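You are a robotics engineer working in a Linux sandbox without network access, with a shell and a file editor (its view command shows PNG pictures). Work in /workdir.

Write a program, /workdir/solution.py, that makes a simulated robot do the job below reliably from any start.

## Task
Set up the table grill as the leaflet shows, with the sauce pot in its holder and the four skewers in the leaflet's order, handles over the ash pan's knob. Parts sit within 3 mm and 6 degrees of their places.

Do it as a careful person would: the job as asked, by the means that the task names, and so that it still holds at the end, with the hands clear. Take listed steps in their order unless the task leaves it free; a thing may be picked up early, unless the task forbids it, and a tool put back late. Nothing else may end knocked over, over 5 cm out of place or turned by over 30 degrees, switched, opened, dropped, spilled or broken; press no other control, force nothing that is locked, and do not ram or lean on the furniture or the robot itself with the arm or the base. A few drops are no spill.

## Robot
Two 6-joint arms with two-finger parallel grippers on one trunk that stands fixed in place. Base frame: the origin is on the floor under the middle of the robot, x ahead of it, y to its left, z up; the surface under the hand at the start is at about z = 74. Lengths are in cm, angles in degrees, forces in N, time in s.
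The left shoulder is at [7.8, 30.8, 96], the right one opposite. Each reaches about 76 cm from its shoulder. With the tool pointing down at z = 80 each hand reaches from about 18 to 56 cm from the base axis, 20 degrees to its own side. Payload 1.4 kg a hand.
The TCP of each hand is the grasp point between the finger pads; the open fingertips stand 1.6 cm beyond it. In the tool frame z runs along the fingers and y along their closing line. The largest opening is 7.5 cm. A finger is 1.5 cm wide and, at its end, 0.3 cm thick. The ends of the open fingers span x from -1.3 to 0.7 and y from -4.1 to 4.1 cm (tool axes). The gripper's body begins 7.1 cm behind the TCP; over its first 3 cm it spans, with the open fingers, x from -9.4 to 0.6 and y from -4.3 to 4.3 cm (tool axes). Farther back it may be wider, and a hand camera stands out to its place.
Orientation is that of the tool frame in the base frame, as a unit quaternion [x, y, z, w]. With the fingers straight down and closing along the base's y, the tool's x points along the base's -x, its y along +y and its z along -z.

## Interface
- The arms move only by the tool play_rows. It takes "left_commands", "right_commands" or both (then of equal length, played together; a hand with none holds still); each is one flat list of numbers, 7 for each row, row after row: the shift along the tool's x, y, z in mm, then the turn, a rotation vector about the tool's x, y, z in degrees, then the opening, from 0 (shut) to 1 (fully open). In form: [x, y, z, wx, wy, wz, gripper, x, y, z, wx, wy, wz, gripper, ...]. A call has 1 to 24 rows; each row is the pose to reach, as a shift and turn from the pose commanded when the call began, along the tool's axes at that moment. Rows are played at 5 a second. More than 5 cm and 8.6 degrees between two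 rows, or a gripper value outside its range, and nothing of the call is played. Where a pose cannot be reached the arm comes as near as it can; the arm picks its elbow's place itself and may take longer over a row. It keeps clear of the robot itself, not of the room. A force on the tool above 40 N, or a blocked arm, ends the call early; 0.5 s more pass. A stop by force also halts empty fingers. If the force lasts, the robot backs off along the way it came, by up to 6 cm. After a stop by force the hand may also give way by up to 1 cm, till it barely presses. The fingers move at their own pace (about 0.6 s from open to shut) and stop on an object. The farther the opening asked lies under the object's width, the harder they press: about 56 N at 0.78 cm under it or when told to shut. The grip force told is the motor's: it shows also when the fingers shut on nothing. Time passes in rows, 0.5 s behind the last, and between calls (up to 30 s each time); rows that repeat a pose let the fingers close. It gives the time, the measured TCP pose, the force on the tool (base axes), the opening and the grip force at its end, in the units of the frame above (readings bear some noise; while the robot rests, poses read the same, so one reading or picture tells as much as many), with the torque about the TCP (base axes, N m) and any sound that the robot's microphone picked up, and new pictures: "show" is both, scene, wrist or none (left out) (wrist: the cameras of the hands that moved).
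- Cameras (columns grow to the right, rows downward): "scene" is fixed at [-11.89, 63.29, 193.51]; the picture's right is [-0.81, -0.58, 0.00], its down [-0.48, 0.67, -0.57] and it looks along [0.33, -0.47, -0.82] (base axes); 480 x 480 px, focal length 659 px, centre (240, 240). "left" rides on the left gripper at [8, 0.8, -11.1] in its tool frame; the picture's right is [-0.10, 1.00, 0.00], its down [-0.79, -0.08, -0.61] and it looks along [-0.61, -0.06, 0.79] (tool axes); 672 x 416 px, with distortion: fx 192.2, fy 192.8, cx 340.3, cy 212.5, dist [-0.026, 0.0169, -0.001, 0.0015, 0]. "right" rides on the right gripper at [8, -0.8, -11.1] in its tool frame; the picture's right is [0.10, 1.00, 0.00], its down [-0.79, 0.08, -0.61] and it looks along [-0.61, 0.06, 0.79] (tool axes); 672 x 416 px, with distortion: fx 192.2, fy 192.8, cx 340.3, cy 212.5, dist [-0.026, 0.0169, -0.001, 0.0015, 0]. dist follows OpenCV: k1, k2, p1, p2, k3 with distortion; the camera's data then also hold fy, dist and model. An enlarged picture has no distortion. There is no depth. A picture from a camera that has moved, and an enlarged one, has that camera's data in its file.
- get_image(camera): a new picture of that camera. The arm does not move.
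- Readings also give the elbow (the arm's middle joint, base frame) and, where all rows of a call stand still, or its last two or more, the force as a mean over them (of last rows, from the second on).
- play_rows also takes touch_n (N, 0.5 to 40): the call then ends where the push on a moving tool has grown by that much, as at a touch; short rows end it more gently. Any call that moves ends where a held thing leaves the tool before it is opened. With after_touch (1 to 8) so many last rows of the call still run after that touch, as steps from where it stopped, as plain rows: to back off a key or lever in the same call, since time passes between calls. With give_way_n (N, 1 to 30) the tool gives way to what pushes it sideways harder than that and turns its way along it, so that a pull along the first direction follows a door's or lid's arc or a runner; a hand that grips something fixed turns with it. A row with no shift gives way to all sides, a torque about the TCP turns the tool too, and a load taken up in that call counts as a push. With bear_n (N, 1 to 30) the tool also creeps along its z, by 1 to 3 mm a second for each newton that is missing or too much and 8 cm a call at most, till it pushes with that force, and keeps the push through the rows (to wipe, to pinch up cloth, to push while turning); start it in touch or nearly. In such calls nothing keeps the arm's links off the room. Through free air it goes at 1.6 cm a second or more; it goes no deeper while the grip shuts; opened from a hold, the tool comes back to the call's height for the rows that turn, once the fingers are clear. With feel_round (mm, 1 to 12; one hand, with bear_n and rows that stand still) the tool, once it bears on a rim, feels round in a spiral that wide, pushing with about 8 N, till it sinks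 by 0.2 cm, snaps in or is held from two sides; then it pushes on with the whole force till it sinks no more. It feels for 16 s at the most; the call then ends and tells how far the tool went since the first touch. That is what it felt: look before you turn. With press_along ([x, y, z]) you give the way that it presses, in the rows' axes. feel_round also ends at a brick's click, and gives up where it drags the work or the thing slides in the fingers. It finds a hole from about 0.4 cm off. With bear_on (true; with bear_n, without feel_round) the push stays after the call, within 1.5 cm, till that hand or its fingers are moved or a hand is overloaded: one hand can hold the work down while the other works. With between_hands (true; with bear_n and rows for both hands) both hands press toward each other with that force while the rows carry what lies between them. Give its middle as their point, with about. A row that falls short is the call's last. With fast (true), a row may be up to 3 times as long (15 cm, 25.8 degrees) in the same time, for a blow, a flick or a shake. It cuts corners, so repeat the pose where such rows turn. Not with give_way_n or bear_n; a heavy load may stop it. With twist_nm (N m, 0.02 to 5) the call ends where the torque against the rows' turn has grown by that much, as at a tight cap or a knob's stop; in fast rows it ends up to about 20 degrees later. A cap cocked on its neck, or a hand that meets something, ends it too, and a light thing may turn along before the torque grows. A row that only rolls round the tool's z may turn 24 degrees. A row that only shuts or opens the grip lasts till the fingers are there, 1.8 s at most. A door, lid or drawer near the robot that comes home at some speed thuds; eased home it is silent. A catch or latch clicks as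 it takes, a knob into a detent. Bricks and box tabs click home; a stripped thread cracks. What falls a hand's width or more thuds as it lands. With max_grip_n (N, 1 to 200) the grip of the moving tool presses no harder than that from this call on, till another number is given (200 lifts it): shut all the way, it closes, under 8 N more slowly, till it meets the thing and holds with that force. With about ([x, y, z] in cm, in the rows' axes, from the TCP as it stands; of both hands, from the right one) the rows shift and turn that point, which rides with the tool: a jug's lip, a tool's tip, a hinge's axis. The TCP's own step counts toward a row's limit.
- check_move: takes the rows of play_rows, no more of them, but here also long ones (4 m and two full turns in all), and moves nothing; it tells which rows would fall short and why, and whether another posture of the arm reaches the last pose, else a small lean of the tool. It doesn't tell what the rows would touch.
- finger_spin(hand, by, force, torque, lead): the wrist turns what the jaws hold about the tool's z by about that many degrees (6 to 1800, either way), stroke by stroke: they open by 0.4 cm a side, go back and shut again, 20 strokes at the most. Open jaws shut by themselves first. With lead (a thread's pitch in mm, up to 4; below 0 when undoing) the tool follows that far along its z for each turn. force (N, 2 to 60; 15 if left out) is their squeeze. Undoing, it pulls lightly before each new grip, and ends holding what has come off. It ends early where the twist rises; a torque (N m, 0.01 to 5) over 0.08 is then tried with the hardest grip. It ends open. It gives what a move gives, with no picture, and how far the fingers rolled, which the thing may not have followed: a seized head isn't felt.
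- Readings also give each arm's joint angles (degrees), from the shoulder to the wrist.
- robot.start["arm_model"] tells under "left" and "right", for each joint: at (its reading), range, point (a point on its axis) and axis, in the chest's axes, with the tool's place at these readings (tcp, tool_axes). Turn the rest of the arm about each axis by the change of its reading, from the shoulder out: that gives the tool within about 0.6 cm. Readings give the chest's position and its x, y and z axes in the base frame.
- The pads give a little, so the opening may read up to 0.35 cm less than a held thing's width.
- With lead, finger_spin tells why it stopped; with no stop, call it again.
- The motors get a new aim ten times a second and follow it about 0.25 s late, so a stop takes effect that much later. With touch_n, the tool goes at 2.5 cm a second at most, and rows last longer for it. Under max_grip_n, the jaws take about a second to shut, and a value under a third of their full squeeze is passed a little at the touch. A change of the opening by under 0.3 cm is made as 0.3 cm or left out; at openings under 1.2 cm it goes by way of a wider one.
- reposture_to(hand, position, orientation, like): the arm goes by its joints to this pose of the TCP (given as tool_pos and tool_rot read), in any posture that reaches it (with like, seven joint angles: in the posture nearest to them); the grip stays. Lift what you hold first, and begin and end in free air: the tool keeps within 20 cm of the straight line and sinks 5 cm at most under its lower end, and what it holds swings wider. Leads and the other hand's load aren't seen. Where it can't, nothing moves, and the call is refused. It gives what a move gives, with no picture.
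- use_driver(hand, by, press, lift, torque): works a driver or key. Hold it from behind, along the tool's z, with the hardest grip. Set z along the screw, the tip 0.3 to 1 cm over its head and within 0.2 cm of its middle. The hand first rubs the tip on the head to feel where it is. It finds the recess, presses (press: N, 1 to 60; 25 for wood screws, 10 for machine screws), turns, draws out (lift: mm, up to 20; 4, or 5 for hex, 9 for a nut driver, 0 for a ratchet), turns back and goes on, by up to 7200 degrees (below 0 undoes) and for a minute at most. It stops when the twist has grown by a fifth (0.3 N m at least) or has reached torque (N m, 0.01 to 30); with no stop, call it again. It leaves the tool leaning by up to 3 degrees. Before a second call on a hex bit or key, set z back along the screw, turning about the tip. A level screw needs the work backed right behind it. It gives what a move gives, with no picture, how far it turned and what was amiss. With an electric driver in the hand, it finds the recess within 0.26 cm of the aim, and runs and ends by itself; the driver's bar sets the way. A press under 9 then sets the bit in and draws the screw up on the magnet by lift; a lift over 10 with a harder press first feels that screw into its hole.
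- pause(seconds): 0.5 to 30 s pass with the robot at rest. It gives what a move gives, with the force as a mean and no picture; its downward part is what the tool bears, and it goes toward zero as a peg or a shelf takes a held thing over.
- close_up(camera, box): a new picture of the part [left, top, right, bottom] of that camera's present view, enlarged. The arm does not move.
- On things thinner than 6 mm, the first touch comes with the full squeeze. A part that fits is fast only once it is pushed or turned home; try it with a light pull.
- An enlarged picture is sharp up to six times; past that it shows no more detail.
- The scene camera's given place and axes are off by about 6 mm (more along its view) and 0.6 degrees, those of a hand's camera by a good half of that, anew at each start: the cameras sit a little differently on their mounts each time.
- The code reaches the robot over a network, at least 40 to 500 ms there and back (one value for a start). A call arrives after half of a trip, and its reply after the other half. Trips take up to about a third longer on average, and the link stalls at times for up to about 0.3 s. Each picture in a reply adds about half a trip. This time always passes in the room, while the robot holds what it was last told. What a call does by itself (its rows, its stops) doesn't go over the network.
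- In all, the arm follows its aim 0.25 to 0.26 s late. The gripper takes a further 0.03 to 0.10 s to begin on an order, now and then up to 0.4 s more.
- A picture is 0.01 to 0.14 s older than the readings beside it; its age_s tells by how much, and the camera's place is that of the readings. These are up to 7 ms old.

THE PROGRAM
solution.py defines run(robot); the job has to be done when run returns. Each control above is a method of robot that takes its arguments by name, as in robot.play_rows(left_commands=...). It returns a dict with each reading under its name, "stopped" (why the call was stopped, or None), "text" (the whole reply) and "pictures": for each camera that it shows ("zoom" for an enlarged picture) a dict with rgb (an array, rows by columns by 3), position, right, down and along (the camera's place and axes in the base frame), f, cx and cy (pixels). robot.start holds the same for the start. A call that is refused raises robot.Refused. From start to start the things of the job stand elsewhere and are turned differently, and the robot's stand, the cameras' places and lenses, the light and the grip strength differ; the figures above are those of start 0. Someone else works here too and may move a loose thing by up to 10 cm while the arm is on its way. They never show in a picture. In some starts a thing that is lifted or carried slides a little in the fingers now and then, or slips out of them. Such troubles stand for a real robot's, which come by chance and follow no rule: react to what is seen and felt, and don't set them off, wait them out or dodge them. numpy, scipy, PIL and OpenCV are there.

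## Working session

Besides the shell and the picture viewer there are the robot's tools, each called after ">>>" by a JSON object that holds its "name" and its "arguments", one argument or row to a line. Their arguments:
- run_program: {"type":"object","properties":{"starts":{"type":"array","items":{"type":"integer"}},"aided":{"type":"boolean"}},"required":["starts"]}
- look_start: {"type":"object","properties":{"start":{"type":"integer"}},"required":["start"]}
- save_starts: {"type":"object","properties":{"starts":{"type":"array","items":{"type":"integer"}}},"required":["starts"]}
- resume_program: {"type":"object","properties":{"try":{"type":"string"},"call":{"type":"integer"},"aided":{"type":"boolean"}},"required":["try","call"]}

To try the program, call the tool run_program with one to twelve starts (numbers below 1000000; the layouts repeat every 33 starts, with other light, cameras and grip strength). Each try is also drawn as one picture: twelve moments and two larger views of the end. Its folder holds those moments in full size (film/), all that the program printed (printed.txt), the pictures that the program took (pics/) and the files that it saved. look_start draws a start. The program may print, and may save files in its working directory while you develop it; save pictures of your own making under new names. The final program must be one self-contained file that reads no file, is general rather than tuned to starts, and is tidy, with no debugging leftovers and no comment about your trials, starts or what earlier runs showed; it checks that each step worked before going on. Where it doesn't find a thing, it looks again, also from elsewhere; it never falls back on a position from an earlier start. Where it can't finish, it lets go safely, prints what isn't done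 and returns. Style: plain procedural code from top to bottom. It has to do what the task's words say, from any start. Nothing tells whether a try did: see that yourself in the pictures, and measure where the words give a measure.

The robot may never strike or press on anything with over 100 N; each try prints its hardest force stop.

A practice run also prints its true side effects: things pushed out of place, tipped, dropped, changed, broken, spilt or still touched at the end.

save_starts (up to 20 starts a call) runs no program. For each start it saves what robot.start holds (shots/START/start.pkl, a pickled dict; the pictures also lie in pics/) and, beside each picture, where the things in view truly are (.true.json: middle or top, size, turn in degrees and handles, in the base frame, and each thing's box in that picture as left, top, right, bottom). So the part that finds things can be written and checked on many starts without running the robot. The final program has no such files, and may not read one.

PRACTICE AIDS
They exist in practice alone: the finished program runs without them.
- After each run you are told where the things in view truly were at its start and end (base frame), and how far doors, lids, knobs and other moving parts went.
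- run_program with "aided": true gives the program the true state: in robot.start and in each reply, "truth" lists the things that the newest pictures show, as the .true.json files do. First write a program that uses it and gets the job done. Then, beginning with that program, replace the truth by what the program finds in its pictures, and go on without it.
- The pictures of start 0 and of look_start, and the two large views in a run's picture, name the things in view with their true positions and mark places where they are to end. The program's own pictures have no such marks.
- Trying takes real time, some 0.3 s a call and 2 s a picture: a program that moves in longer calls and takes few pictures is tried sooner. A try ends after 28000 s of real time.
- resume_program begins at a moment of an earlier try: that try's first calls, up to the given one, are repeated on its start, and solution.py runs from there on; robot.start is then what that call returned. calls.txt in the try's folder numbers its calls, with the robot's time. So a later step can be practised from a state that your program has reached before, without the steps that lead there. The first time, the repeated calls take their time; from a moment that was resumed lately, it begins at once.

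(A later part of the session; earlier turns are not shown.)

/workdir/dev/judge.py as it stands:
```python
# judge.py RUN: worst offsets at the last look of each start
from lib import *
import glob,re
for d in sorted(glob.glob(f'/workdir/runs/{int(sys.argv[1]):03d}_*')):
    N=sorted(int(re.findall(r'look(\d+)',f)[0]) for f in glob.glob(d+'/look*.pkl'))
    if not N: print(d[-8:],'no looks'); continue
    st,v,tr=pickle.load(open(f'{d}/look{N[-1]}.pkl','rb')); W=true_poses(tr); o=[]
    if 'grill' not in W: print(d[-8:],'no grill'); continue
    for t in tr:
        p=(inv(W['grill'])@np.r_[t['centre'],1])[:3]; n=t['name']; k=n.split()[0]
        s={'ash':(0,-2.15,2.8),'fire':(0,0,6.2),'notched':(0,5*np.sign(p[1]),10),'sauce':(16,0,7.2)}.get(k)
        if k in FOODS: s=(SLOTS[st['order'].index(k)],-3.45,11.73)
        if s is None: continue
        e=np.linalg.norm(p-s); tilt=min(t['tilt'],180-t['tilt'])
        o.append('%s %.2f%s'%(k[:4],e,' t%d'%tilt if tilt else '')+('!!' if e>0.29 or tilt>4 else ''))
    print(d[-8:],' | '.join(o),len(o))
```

View /workdir/view/a.png

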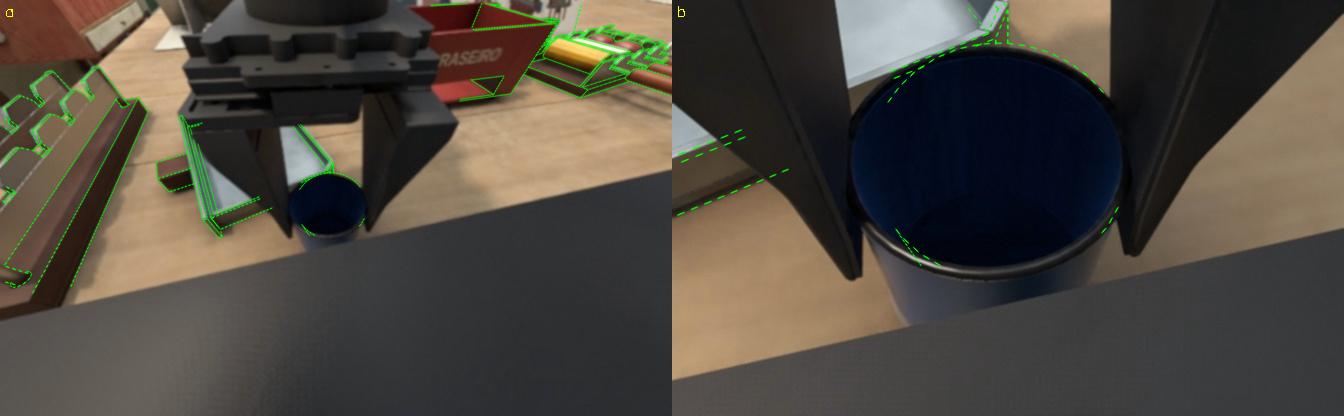

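>>> {"name": "run_program", "arguments": {
  "starts": [99,111,115,120,121,123,126,128,130,141,152,160],
  "aided": true
}}

```text
start 99: the program ran to its end; ended at 1693 s after 743 calls; force stops 0; side effects: none; picture: runs/033_start99/film.png
truly, at the start (base frame, cm): table grill middle [45.3, -13.5, 78.6], turned -89.0 degrees; ash pan middle [34.4, 17.0, 75.4], turned -164.0 degrees; fire grate middle [65.2, 10.8, 75.6], turned 103.0 degrees; notched rail middle [35.1, 35.5, 77.4], turned 3.0 degrees; notched rail middle [35.3, 31.1, 77.4], turned 3.0 degrees; sausage skewer middle [42.1, -46.2, 77.3], turned -79.0 degrees; maize skewer middle [40.3, -36.7, 77.3], turned -79.0 degrees; pepper skewer middle [43.0, -50.9, 77.3], turned -79.0 degrees; cheese skewer middle [41.2, -41.4, 77.3], turned -79.0 degrees; sauce pot middle [28.0, -3.9, 76.2], turned 14.0 degrees; rail stand middle [35.2, 33.3, 75.0], turned -87.0 degrees; skewer rest middle [45.0, -43.2, 76.3], turned -79.0 degrees
truly, at the end (base frame, cm): table grill middle [43.7, -16.3, 78.6], turned -46.0 degrees; ash pan middle [40.1, -15.7, 76.8], turned -46.0 degrees; fire grate middle [41.7, -14.1, 80.2], turned -47.0 degrees; notched rail middle [37.9, -17.4, 84.0], turned -46.0 degrees; notched rail middle [45.1, -10.5, 84.0], turned -46.0 degrees; sausage skewer middle [34.1, -11.0, 85.7], turned -47.0 degrees; maize skewer middle [37.4, -14.6, 85.7], turned -47.0 degrees; pepper skewer middle [40.7, -18.1, 85.7], turned -47.0 degrees; cheese skewer middle [43.8, -21.6, 85.7], turned -47.0 degrees; sauce pot middle [52.6, -25.7, 81.2], turned 35.0 degrees; rail stand middle [34.9, 33.3, 75.0], turned -87.0 degrees; skewer rest middle [45.0, -43.2, 76.3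], turned -79.0 degrees
Setback: the left arm was stopped: stopped in row 14 (left hand): the held thing left the tool; the commanded pose is now the measured one
Setback: the left arm was stopped: stopped in row 16 (left hand): the held thing left the tool; the commanded pose is now the measured one
Setback: the left arm was stopped: stopped in row 15 (left hand): the held thing left the tool; the commanded pose is now the measured one
Setback: the right arm was stopped: stopped in row 13 (right hand): the held thing left the tool; the commanded pose is now the measured one
Setback: the fingers do not get round the pot
The grill is set up.

start 111: the program ran to its end; ended at 1772 s after 769 calls; force stops 0; side effects: none; picture: runs/033_start111/film.png
truly, at the start (base frame, cm): table grill middle [43.7, -4.9, 78.6], turned 168.0 degrees; ash pan middle [37.9, 27.3, 75.4], turned -8.0 degrees; fire grate middle [60.9, 15.9, 75.6], turned -6.0 degrees; notched rail middle [44.4, 45.2, 77.4], turned 6.0 degrees; notched rail middle [44.8, 40.8, 77.4], turned 6.0 degrees; sausage skewer middle [45.7, -33.8, 77.3], turned -94.0 degrees; maize skewer middle [40.8, -44.7, 75.4], turned 83.0 degrees; pepper skewer middle [45.4, -38.6, 77.3], turned -94.0 degrees; cheese skewer middle [46.1, -29.0, 77.3], turned -94.0 degrees; sauce pot middle [43.2, 9.5, 76.2], turned 85.0 degrees; rail stand middle [44.6, 43.0, 75.0], turned -84.0 degrees; skewer rest middle [49.3, -31.7, 76.3], turned -94.0 degrees
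truly, at the end (base frame, cm): table grill middle [44.6, -3.0, 78.6], turned -50.0 degrees; ash pan middle [41.1, -2.2, 76.8], turned -50.0 degrees; fire grate middle [42.7, -0.7, 80.2], turned -50.0 degrees; notched rail middle [38.8, -3.9, 84.0], turned -50.0 degrees; notched rail middle [46.5, 2.5, 84.0], turned -50.0 degrees; sausage skewer middle [35.4, 2.6, 85.7], turned -50.0 degrees; maize skewer middle [38.5, -1.0, 85.7], turned -51.0 degrees; pepper skewer middle [41.5, -4.7, 85.7], turned -50.0 degrees; cheese skewer middle [44.6, -8.4, 85.7], turned -50.0 degrees; sauce pot middle [53.0, -12.9, 81.2], turned 90.0 degrees; rail stand middle [44.4, 43.0, 75.0], turned -84.0 degrees; skewer rest middle [49.3, -31.7, 76.3], turned -94.0 degrees
Setback: the pot is not seen where it was
Setback: the pot is not seen where it was
Setback: the right arm was stopped: stopped in row 12 (right hand): the held thing left the tool; the commanded pose is now the measured one
Setback: the sausage is not seen where it was
Setback: the sausage cannot be brought to its place
Setback: the right arm was stopped: stopped in row 5 (right hand): the held thing left the tool; the commanded pose is now the measured one
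Setback: the maize cannot be brought to its place
The grill is set up.

start 115: the program ran to its end; ended at 1419 s after 556 calls; force stops 0; side effects: none; picture: runs/033_start115/film.png
truly, at the start (base frame, cm): table grill middle [48.4, -13.4, 78.6], turned -62.0 degrees; ash pan middle [37.6, 13.5, 75.4], turned 1.0 degrees; fire grate middle [58.5, 16.8, 75.6], turned -94.0 degrees; notched rail middle [41.4, 36.3, 77.4], turned 0.0 degrees; notched rail middle [41.4, 31.9, 77.4], turned 0.0 degrees; sausage skewer middle [36.8, -46.0, 77.3], turned -99.0 degrees; maize skewer middle [38.3, -36.5, 77.3], turned -99.0 degrees; pepper skewer middle [36.1, -50.7, 77.3], turned -99.0 degrees; cheese skewer middle [37.5, -41.2, 77.3], turned -99.0 degrees; sauce pot middle [30.0, -9.4, 76.2], turned 118.0 degrees; skewer rest middle [40.6, -44.1, 76.3], turned -99.0 degrees; rail stand middle [41.4, 34.1, 75.0], turned -90.0 degrees
truly, at the end (base frame, cm): table grill middle [48.4, -13.4, 78.6], turned -62.0 degrees; ash pan middle [45.1, -11.9, 76.8], turned -62.0 degrees; fire grate middle [46.8, -10.7, 80.2], turned 118.0 degrees; notched rail middle [51.3, -8.3, 84.0], turned -62.0 degrees; notched rail middle [42.5, -13.1, 84.0], turned -62.0 degrees; sausage skewer middle [40.5, -6.0, 85.7], turned -62.0 degrees; maize skewer middle [42.8, -10.1, 85.7], turned -62.0 degrees; pepper skewer middle [44.9, -14.5, 85.7], turned -62.0 degrees; cheese skewer middle [47.3, -18.6, 85.7], turned -62.0 degrees; sauce pot middle [54.6, -24.8, 81.2], turned -9.0 degrees; skewer rest middle [40.6, -44.1, 76.3], turned -99.0 degrees; rail stand middle [41.1, 34.1, 75.0], turned -90.0 degrees
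Setback: the ash pan is not seen where it was
The grill is set up.

start 120: the program ran to its end; ended at 1479 s after 664 calls; force stops 0; side effects: none; picture: runs/033_start120/film.png
truly, at the start (base frame, cm): table grill middle [46.8, -17.1, 78.6], turned -106.0 degrees; ash pan middle [47.7, 9.8, 75.4], turned -90.0 degrees; fire grate middle [67.1, 1.9, 75.6], turned 103.0 degrees; notched rail middle [49.0, 29.9, 77.4], turned 20.0 degrees; notched rail middle [50.5, 25.8, 77.4], turned 20.0 degrees; sausage skewer middle [47.3, -51.8, 77.3], turned -85.0 degrees; maize skewer middle [46.5, -42.2, 77.3], turned -85.0 degrees; pepper skewer middle [47.8, -56.6, 77.3], turned -85.0 degrees; cheese skewer middle [46.9, -47.0, 77.3], turned -85.0 degrees; sauce pot middle [51.6, -67.7, 76.2], turned 150.0 degrees; rail stand middle [49.8, 27.9, 75.0], turned -70.0 degrees; skewer rest middle [50.6, -49.1, 76.3], turned -85.0 degrees
truly, at the end (base frame, cm): table grill middle [43.8, -18.1, 78.6], turned -88.0 degrees; ash pan middle [41.4, -15.0, 76.8], turned -89.0 degrees; fire grate middle [43.8, -15.0, 80.2], turned 92.0 degrees; notched rail middle [38.8, -15.3, 84.0], turned -88.0 degrees; notched rail middle [48.7, -14.9, 84.0], turned -88.0 degrees; sausage skewer middle [40.0, -8.0, 85.7], turned -88.0 degrees; maize skewer middle [40.2, -12.7, 85.7], turned -88.0 degrees; pepper skewer middle [40.3, -17.6, 85.7], turned -88.0 degrees; cheese skewer middle [40.5, -22.3, 85.7], turned -88.0 degrees; sauce pot middle [44.3, -30.9, 81.2], turned -152.0 degrees; rail stand middle [49.0, 27.8, 75.0], turned -70.0 degrees; skewer rest middle [50.5, -49.1, 76.3], turned -85.0 degrees
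Setback: the ash pan is not seen where it was
The grill is set up.

start 121: the program ran to its end; ended at 1402 s after 648 calls; force stops 0; side effects: none; picture: runs/033_start121/film.png
truly, at the start (base frame, cm): table grill middle [51.3, -23.9, 78.6], turned 167.0 degrees; ash pan middle [40.9, 1.0, 75.4], turned 30.0 degrees; fire grate middle [67.5, -3.9, 75.6], turned 2.0 degrees; notched rail middle [48.0, 20.0, 77.4], turned 0.0 degrees; notched rail middle [48.0, 15.6, 77.4], turned 0.0 degrees; sausage skewer middle [45.5, -60.7, 77.3], turned -90.0 degrees; maize skewer middle [45.5, -51.1, 77.3], turned -90.0 degrees; pepper skewer middle [45.5, -65.5, 77.3], turned -90.0 degrees; cheese skewer middle [45.5, -55.9, 77.3], turned -90.0 degrees; sauce pot middle [55.3, -38.7, 76.2], turned 144.0 degrees; rail stand middle [48.0, 17.8, 75.0], turned -90.0 degrees; skewer rest middle [49.0, -58.3, 76.3], turned -90.0 degrees
truly, at the end (base frame, cm): table grill middle [43.8, -27.0, 78.6], turned -53.0 degrees; ash pan middle [40.4, -26.0, 76.8], turned -53.0 degrees; fire grate middle [42.0, -24.5, 80.2], turned -53.0 degrees; notched rail middle [46.0, -21.6, 84.0], turned -53.0 degrees; notched rail middle [38.0, -27.5, 84.0], turned -53.0 degrees; sausage skewer middle [35.0, -20.8, 85.7], turned -53.0 degrees; maize skewer middle [37.8, -24.6, 85.7], turned -53.0 degrees; pepper skewer middle [40.5, -28.5, 85.7], turned -53.0 degrees; cheese skewer middle [43.6, -32.4, 85.7], turned -53.0 degrees; sauce pot middle [51.8, -37.3, 81.2], turned 86.0 degrees; skewer rest middle [49.0, -58.3, 76.3], turned -90.0 degrees
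The grill is set up.

start 123: the program ran to its end; ended at 1570 s after 656 calls; force stops 0; side effects: none; picture: runs/033_start123/film.png
truly, at the start (base frame, cm): table grill middle [48.5, 2.2, 78.6], turned 11.0 degrees; ash pan middle [38.8, 24.9, 75.4], turned 108.0 degrees; fire grate middle [62.9, 26.8, 75.6], turned -146.0 degrees; notched rail middle [50.0, 46.2, 77.4], turned -2.0 degrees; notched rail middle [49.9, 41.8, 77.4], turned -2.0 degrees; sausage skewer middle [48.7, -23.0, 77.3], turned -97.0 degrees; maize skewer middle [49.9, -13.4, 77.3], turned -97.0 degrees; pepper skewer middle [48.1, -27.7, 77.3], turned -97.0 degrees; cheese skewer middle [49.3, -18.2, 77.3], turned -97.0 degrees; sauce pot middle [32.9, -14.1, 76.2], turned -120.0 degrees; rail stand middle [49.9, 44.0, 75.0], turned -92.0 degrees; skewer rest middle [52.4, -21.0, 76.3], turned -97.0 degrees
truly, at the end (base frame, cm): table grill middle [38.7, 8.5, 78.6], turned -70.0 degrees; ash pan middle [35.6, 10.8, 76.8], turned -70.0 degrees; fire grate middle [37.6, 11.3, 80.2], turned -70.0 degrees; notched rail middle [33.0, 9.6, 84.0], turned -70.0 degrees; notched rail middle [42.3, 13.0, 84.0], turned -70.0 degrees; sausage skewer middle [32.1, 16.8, 85.8], turned -70.0 degrees; maize skewer middle [33.5, 12.3, 85.8], turned -70.0 degrees; pepper skewer middle [35.2, 7.9, 85.8], turned -70.0 degrees; cheese skewer middle [36.8, 3.5, 85.8], turned -70.0 degrees; sauce pot middle [43.1, -3.6, 81.2], turned 17.0 degrees; rail stand middle [50.1, 44.0, 75.0], turned -92.0 degrees; skewer rest middle [52.4, -21.0, 76.3], turned -97.0 degrees
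Setback: the left arm was stopped: stopped in row 22 (left hand): the held thing left the tool; the commanded pose is now the measured one
The grill is set up.

start 126: the program ran to its end; ended at 1673 s after 683 calls; force stops 0; side effects: none; picture: runs/033_start126/film.png
truly, at the start (base frame, cm): table grill middle [47.0, -12.5, 78.6], turned -161.0 degrees; ash pan middle [36.6, 10.4, 75.4], turned 82.0 degrees; fire grate middle [53.5, 11.0, 75.6], turned -90.0 degrees; notched rail middle [41.9, 32.7, 77.4], turned 18.0 degrees; notched rail middle [43.3, 28.5, 77.4], turned 18.0 degrees; sausage skewer middle [36.1, -53.1, 77.3], turned -79.0 degrees; maize skewer middle [34.3, -43.7, 77.3], turned -79.0 degrees; pepper skewer middle [37.0, -57.8, 77.3], turned -79.0 degrees; cheese skewer middle [35.2, -48.4, 77.3], turned -79.0 degrees; sauce pot middle [51.6, -32.4, 76.2], turned -96.0 degrees; rail stand middle [42.6, 30.6, 75.0], turned -72.0 degrees; skewer rest middle [39.0, -50.1, 76.3], turned -79.0 degrees
truly, at the end (base frame, cm): table grill middle [44.1, -17.8, 78.6], turned -41.0 degrees; ash pan middle [40.5, -17.5, 76.8], turned -41.0 degrees; fire grate middle [41.8, -15.7, 80.2], turned -41.0 degrees; notched rail middle [38.4, -19.5, 84.0], turned -41.0 degrees; notched rail middle [45.0, -12.0, 84.0], turned -41.0 degrees; sausage skewer middle [34.1, -13.5, 85.7], turned -42.0 degrees; maize skewer middle [37.7, -16.7, 85.7], turned -42.0 degrees; pepper skewer middle [41.1, -19.9, 85.7], turned -42.0 degrees; cheese skewer middle [44.8, -23.2, 85.7], turned -42.0 degrees; sauce pot middle [53.9, -26.4, 81.2], turned 90.0 degrees; skewer rest middle [39.0, -50.1, 76.3], turned -79.0 degrees; rail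 stand middle [42.1, 30.5, 75.0], turned -72.0 degrees
The grill is set up.

start 128: the program ran to its end; ended at 2021 s after 786 calls; force stops 0; side effects: none; picture: runs/033_start128/film.png
truly, at the start (base frame, cm): table grill middle [55.2, -22.2, 78.6], turned -95.0 degrees; ash pan middle [36.4, 6.7, 75.4], turned -177.0 degrees; fire grate middle [61.4, 11.5, 75.6], turned 176.0 degrees; notched rail middle [49.5, 27.0, 77.4], turned -8.0 degrees; notched rail middle [48.9, 22.7, 77.4], turned -8.0 degrees; sausage skewer middle [37.3, -57.3, 77.3], turned -92.0 degrees; maize skewer middle [40.0, -33.8, 75.8], turned 4.0 degrees; pepper skewer middle [37.1, -62.1, 77.3], turned -92.0 degrees; cheese skewer middle [37.5, -52.5, 77.3], turned -92.0 degrees; sauce pot middle [31.8, -8.1, 76.2], turned 99.0 degrees; rail stand middle [49.2, 24.9, 75.0], turned -98.0 degrees; skewer rest middle [40.8, -55.1, 76.3], turned -92.0 degrees
truly, at the end (base frame, cm): table grill middle [47.9, -14.2, 78.6], turned -79.0 degrees; ash pan middle [45.1, -11.5, 76.8], turned -79.0 degrees; fire grate middle [47.1, -11.3, 80.2], turned 101.0 degrees; notched rail middle [42.3, -12.3, 84.0], turned -79.0 degrees; notched rail middle [52.2, -10.3, 84.0], turned -79.0 degrees; sausage skewer middle [42.6, -4.9, 85.7], turned -79.0 degrees; maize skewer middle [43.5, -9.6, 85.7], turned -79.0 degrees; pepper skewer middle [44.4, -14.2, 85.7], turned -79.0 degrees; cheese skewer middle [45.4, -18.9, 85.7], turned 101.0 degrees; sauce pot middle [50.5, -26.9, 81.2], turned 91.0 degrees; skewer rest middle [40.8, -55.1, 76.3], turned -92.0 degrees; rail stand middle [48.2, 25.0, 75.0], turned -98.0 degrees
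Setback: the right arm was stopped: stopped in row 9 (right hand): the held thing left the tool; the commanded pose is now the measured one
The grill is set up.

start 130: the program ran to its end; ended at 1949 s after 838 calls; force stops 0; side effects: none; picture: runs/033_start130/film.png
truly, at the start (base frame, cm): table grill middle [54.5, -13.2, 78.6], turned -71.0 degrees; ash pan middle [44.2, 19.4, 75.4], turned -157.0 degrees; fire grate middle [71.1, 15.7, 75.6], turned -154.0 degrees; notched rail middle [51.3, 39.2, 77.4], turned 6.0 degrees; notched rail middle [51.8, 34.8, 77.4], turned 6.0 degrees; sausage skewer middle [55.3, -47.1, 77.3], turned -81.0 degrees; maize skewer middle [53.8, -37.6, 77.3], turned -81.0 degrees; pepper skewer middle [56.0, -51.8, 77.3], turned -81.0 degrees; cheese skewer middle [54.6, -42.3, 77.3], turned -81.0 degrees; sauce pot middle [35.8, -18.4, 76.2], turned -176.0 degrees; rail stand middle [51.6, 37.0, 75.0], turned -84.0 degrees; skewer rest middle [58.4, -44.2, 76.3], turned -81.0 degrees
truly, at the end (base frame, cm): table grill middle [46.5, -13.9, 78.6], turned -72.0 degrees; ash pan middle [43.5, -11.7, 76.8], turned -72.0 degrees; fire grate middle [45.5, -10.6, 80.2], turned 108.0 degrees; notched rail middle [50.3, -9.5, 84.0], turned -73.0 degrees; notched rail middle [40.8, -12.5, 84.0], turned -72.0 degrees; sausage skewer middle [40.0, -5.3, 85.7], turned -72.0 degrees; maize skewer middle [41.6, -9.7, 85.7], turned -72.0 degrees; pepper skewer middle [42.9, -14.4, 85.7], turned -72.0 degrees; cheese skewer middle [44.3, -19.0, 85.7], turned -72.0 degrees; sauce pot middle [50.5, -26.2, 81.2], turned 96.0 degrees; rail stand middle [50.8, 36.9, 75.0], turned -84.0 degrees; skewer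 rest middle [58.3, -44.2, 76.3], turned -81.0 degrees
Setback: the grate does not go into its place
Setback: the grate does not go into its place
Setback: there is no room to set the grate down
The grill is set up.

start 141: the program ran to its end; ended at 1219 s after 541 calls; force stops 0; side effects: none; picture: runs/033_start141/film.png
truly, at the start (base frame, cm): table grill middle [51.0, -17.8, 78.6], turned -19.0 degrees; ash pan middle [39.5, 9.4, 75.4], turned 98.0 degrees; fire grate middle [63.4, 5.4, 75.6], turned 5.0 degrees; notched rail middle [57.1, 30.3, 77.4], turned -6.0 degrees; notched rail middle [56.6, 25.9, 77.4], turned -6.0 degrees; sausage skewer middle [52.1, -45.9, 77.3], turned -118.0 degrees; maize skewer middle [56.5, -37.4, 77.3], turned -118.0 degrees; pepper skewer middle [49.8, -50.2, 77.3], turned -118.0 degrees; cheese skewer middle [54.3, -41.7, 77.3], turned -118.0 degrees; sauce pot middle [38.7, -33.4, 76.2], turned 99.0 degrees; rail stand middle [56.9, 28.1, 75.0], turned -96.0 degrees; skewer rest middle [56.2, -45.4, 76.3], turned -118.0 degrees
truly, at the end (base frame, cm): table grill middle [46.1, -12.2, 78.6], turned -61.0 degrees; ash pan middle [42.6, -10.5, 76.8], turned -61.0 degrees; fire grate middle [44.7, -9.6, 80.2], turned -61.0 degrees; notched rail middle [48.9, -7.1, 84.0], turned -61.0 degrees; notched rail middle [40.3, -12.0, 84.0], turned -61.0 degrees; sausage skewer middle [38.1, -4.9, 85.7], turned -61.0 degrees; maize skewer middle [40.3, -9.2, 85.7], turned -61.0 degrees; pepper skewer middle [42.6, -13.3, 85.7], turned -61.0 degrees; cheese skewer middle [45.0, -17.6, 85.7], turned -61.0 degrees; sauce pot middle [52.4, -23.5, 81.2], turned 74.0 degrees; skewer rest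 middle [56.2, -45.4, 76.3], turned -118.0 degrees; rail stand middle [55.8, 28.2, 75.0], turned -96.0 degrees
The grill is set up.

start 152: the program ran to its end; ended at 1363 s after 633 calls; force stops 0; side effects: none; picture: runs/033_start152/film.png
truly, at the start (base frame, cm): table grill middle [46.9, -33.2, 78.6], turned -80.0 degrees; ash pan middle [38.9, -4.0, 75.4], turned 91.0 degrees; fire grate middle [59.1, -4.1, 75.6], turned -97.0 degrees; notched rail middle [55.1, 16.1, 77.4], turned 6.0 degrees; notched rail middle [55.6, 11.7, 77.4], turned 6.0 degrees; sausage skewer middle [34.1, -66.9, 77.3], turned -85.0 degrees; maize skewer middle [33.2, -57.3, 77.3], turned -85.0 degrees; pepper skewer middle [34.6, -71.6, 77.3], turned -85.0 degrees; cheese skewer middle [33.7, -62.1, 77.3], turned -85.0 degrees; sauce pot middle [30.8, -42.1, 76.2], turned 153.0 degrees; skewer rest middle [37.3, -64.1, 76.3], turned -85.0 degrees; rail stand middle [55.3, 13.9, 75.0], turned -84.0 degrees
truly, at the end (base frame, cm): table grill middle [44.0, -25.3, 78.6], turned -62.0 degrees; ash pan middle [40.7, -23.8, 76.8], turned -62.0 degrees; fire grate middle [42.6, -22.6, 80.2], turned -62.0 degrees; notched rail middle [47.0, -20.3, 84.0], turned -62.0 degrees; notched rail middle [38.2, -25.0, 84.0], turned -62.0 degrees; sausage skewer middle [36.1, -17.9, 85.7], turned -62.0 degrees; maize skewer middle [38.4, -22.1, 85.7], turned -62.0 degrees; pepper skewer middle [40.6, -26.3, 85.7], turned -62.0 degrees; cheese skewer middle [42.9, -30.5, 85.7], turned -62.0 degrees; sauce pot middle [50.2, -36.6, 81.2], turned -130.0 degrees; skewer rest middle [37.3, -64.1, 76.3], turned -85.0 degrees
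Setback: the grate is not seen where it was
The grill is set up.

start 160: the program ran to its end; ended at 1339 s after 598 calls; force stops 0; side effects: none; picture: runs/033_start160/film.png
truly, at the start (base frame, cm): table grill middle [46.1, -14.0, 78.6], turned -87.0 degrees; ash pan middle [40.5, 17.5, 75.4], turned -100.0 degrees; fire grate middle [65.2, 11.1, 75.6], turned -96.0 degrees; notched rail middle [52.4, 36.4, 77.4], turned 2.0 degrees; notched rail middle [52.5, 32.1, 77.4], turned 2.0 degrees; sausage skewer middle [36.7, -47.5, 77.3], turned -104.0 degrees; maize skewer middle [56.9, -20.1, 75.4], turned 179.0 degrees; pepper skewer middle [35.6, -52.2, 77.3], turned -104.0 degrees; cheese skewer middle [37.9, -42.8, 77.3], turned -104.0 degrees; sauce pot middle [30.5, -14.5, 76.2], turned -116.0 degrees; skewer rest middle [40.6, -46.0, 76.3], turned -104.0 degrees; rail stand middle [52.4, 34.3, 75.0], turned -88.0 degrees
truly, at the end (base frame, cm): table grill middle [44.8, -4.0, 78.6], turned -25.0 degrees; ash pan middle [41.3, -4.7, 76.8], turned -25.0 degrees; fire grate middle [42.0, -2.7, 80.2], turned 155.0 degrees; notched rail middle [39.9, -7.2, 84.0], turned -25.0 degrees; notched rail middle [44.2, 1.8, 84.0], turned -25.0 degrees; sausage skewer middle [34.1, -2.7, 85.7], turned -26.0 degrees; maize skewer middle [38.5, -4.8, 85.7], turned -26.0 degrees; pepper skewer middle [42.8, -6.9, 85.7], turned -26.0 degrees; cheese skewer middle [47.1, -9.0, 85.7], turned -26.0 degrees; sauce pot middle [56.4, -9.6, 81.2], turned 104.0 degrees; skewer rest middle [40.6, -46.0, 76.3], turned -104.0 degrees; rail stand middle [52.0, 34.2, 75.0], turned -88.0 degrees
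The grill is set up.
```

```bash
cd /workdir; ls; ls dev; ls runs 2>/dev/null | tail -5; cd dev; ./py judge.py 33 2>&1 | tail -100
```

```text
__pycache__
dev
pics
runs
shots
solution.py
src
start0
view
__pycache__
base.py
build.py
cal.pkl
cal.py
cal2.py
cal3.pkl
cal3.py
col.py
cons.py
det.py
dims.py
dims2.py
drift.py
e1.py
e2.py
e3.py
ed.py
errs.py
exp_pull.py
exp_rail.py
fin.py
fing.py
hy.py
judge.py
k0.py
kin.py
lay.py
lay2.py
lays.pkl
lean.py
lib.py
mklay.py
mkres.py
mont.py
mot0.py
mot1.py
plan.py
py
sheet.py
show.py
show2.py
show3.py
sim.py
skstat.py
src_bak1
src_bak2
src_bak3
src_bak4
src_bak5
src_bak6
src_bak7
t.py
tips.py
top.py
tr.sh
trace.py
v1.py
v2.py
v3.py
v4.py
v5.py
v6.py
x_body.py
x_dith.py
x_drop.py
x_hyst.py
x_survey.py
033_start130
033_start141
033_start152
033_start160
033_start99
start111 ash 0.19 | fire 0.07 | notc 0.02 | notc 0.06 | saus 0.06 | maiz 0.07 | pepp 0.05 | chee 0.04 | sauc 0.08 9
start115 ash 0.19 | fire 0.17 | notc 0.10 | notc 0.07 | saus 0.06 | maiz 0.11 | pepp 0.16 | chee 0.09 | sauc 0.13 9
start120 ash 0.19 | fire 0.12 | notc 0.13 | notc 0.02 | saus 0.04 | maiz 0.09 | pepp 0.05 | chee 0.07 | sauc 0.15 9
start121 ash 0.21 | fire 0.07 | notc 0.06 | notc 0.08 | saus 0.16 | maiz 0.13 | pepp 0.17 | chee 0.07 | sauc 0.21 9
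start123 ash 0.17 | fire 0.09 | notc 0.07 | notc 0.09 t3 | saus 0.22 | maiz 0.18 | pepp 0.08 | chee 0.13 | sauc 0.07 9
start126 ash 0.14 | fire 0.10 | notc 0.14 | notc 0.08 | saus 0.18 | maiz 0.13 | pepp 0.26 | chee 0.19 | sauc 0.11 9
start128 ash 0.16 | fire 0.24 | notc 0.18 | notc 0.05 t1 | saus 0.12 | maiz 0.10 | pepp 0.04 | chee 0.10 | sauc 0.13 9
start130 ash 0.04 | fire 0.40!! | notc 0.05 | notc 0.04 | saus 0.10 | maiz 0.11 | pepp 0.13 | chee 0.22 | sauc 0.02 9
start141 ash 0.16 | fire 0.10 | notc 0.09 | notc 0.07 | saus 0.03 | maiz 0.17 | pepp 0.17 | chee 0.14 | sauc 0.03 9
start152 ash 0.19 | fire 0.03 | notc 0.04 t1 | notc 0.07 | saus 0.06 | maiz 0.03 | pepp 0.07 | chee 0.09 | sauc 0.18 9
start160 ash 0.18 | fire 0.04 | notc 0.05 | notc 0.06 | saus 0.11 | maiz 0.10 | pepp 0.07 | chee 0.12 | sauc 0.19 9
_start99 ash 0.12 | fire 0.12 | notc 0.20 | notc 0.15 | saus 0.32!! | maiz 0.18 | pepp 0.15 | chee 0.31!! | sauc 0.13 9
```

```bash
cd /workdir; wc -l src/*; cat dev/build.py; cat dev/judge.py
```

```text
    75 src/a_geo.py
    80 src/b_shape.py
   126 src/c_things.py
   214 src/d_fit.py
    92 src/e_arm.py
   341 src/f_see.py
   359 src/g_plan.py
   164 src/h_move.py
   318 src/i_look.py
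   358 src/j_work.py
   169 src/z_run.py
  2296 total
import glob,sys,re
final='final' in sys.argv
parts=[open(f).read().strip('\n') for f in sorted(glob.glob('/workdir/src/*.py'))]
extra=[a for a in sys.argv[1:] if a.endswith('.py')]
s='\n\n\n'.join(parts)+'\n'
if final: s=''.join(l for l in s.splitlines(True) if 'TRACE' not in l)
else: s+='\n\n'+open('/workdir/dev/trace.py').read()+''.join('\n'+open(f).read() for f in extra)
s=re.sub(r'\n{4,}','\n\n\n',s)
compile(s,'s','exec');open('/workdir/solution.py','w').write(s);print(len(s.splitlines()),'lines')
# judge.py RUN: worst offsets at the last look of each start
from lib import *
import glob,re
for d in sorted(glob.glob(f'/workdir/runs/{int(sys.argv[1]):03d}_*')):
    N=sorted(int(re.findall(r'look(\d+)',f)[0]) for f in glob.glob(d+'/look*.pkl'))
    if not N: print(d[-8:],'no looks'); continue
    st,v,tr=pickle.load(open(f'{d}/look{N[-1]}.pkl','rb')); W=true_poses(tr); o=[]
    if 'grill' not in W: print(d[-8:],'no grill'); continue
    for t in tr:
        p=(inv(W['grill'])@np.r_[t['centre'],1])[:3]; n=t['name']; k=n.split()[0]
        s={'ash':(0,-2.15,2.8),'fire':(0,0,6.2),'notched':(0,5*np.sign(p[1]),10),'sauce':(16,0,7.2)}.get(k)
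        if k in FOODS: s=(SLOTS[st['order'].index(k)],-3.45,11.73)
        if s is None: continue
        e=np.linalg.norm(p-s); tilt=min(t['tilt'],180-t['tilt'])
        o.append('%s %.2f%s'%(k[:4],e,' t%d'%tilt if tilt else '')+('!!' if e>0.29 or tilt>4 else ''))
    print(d[-8:],' | '.join(o),len(o))
```

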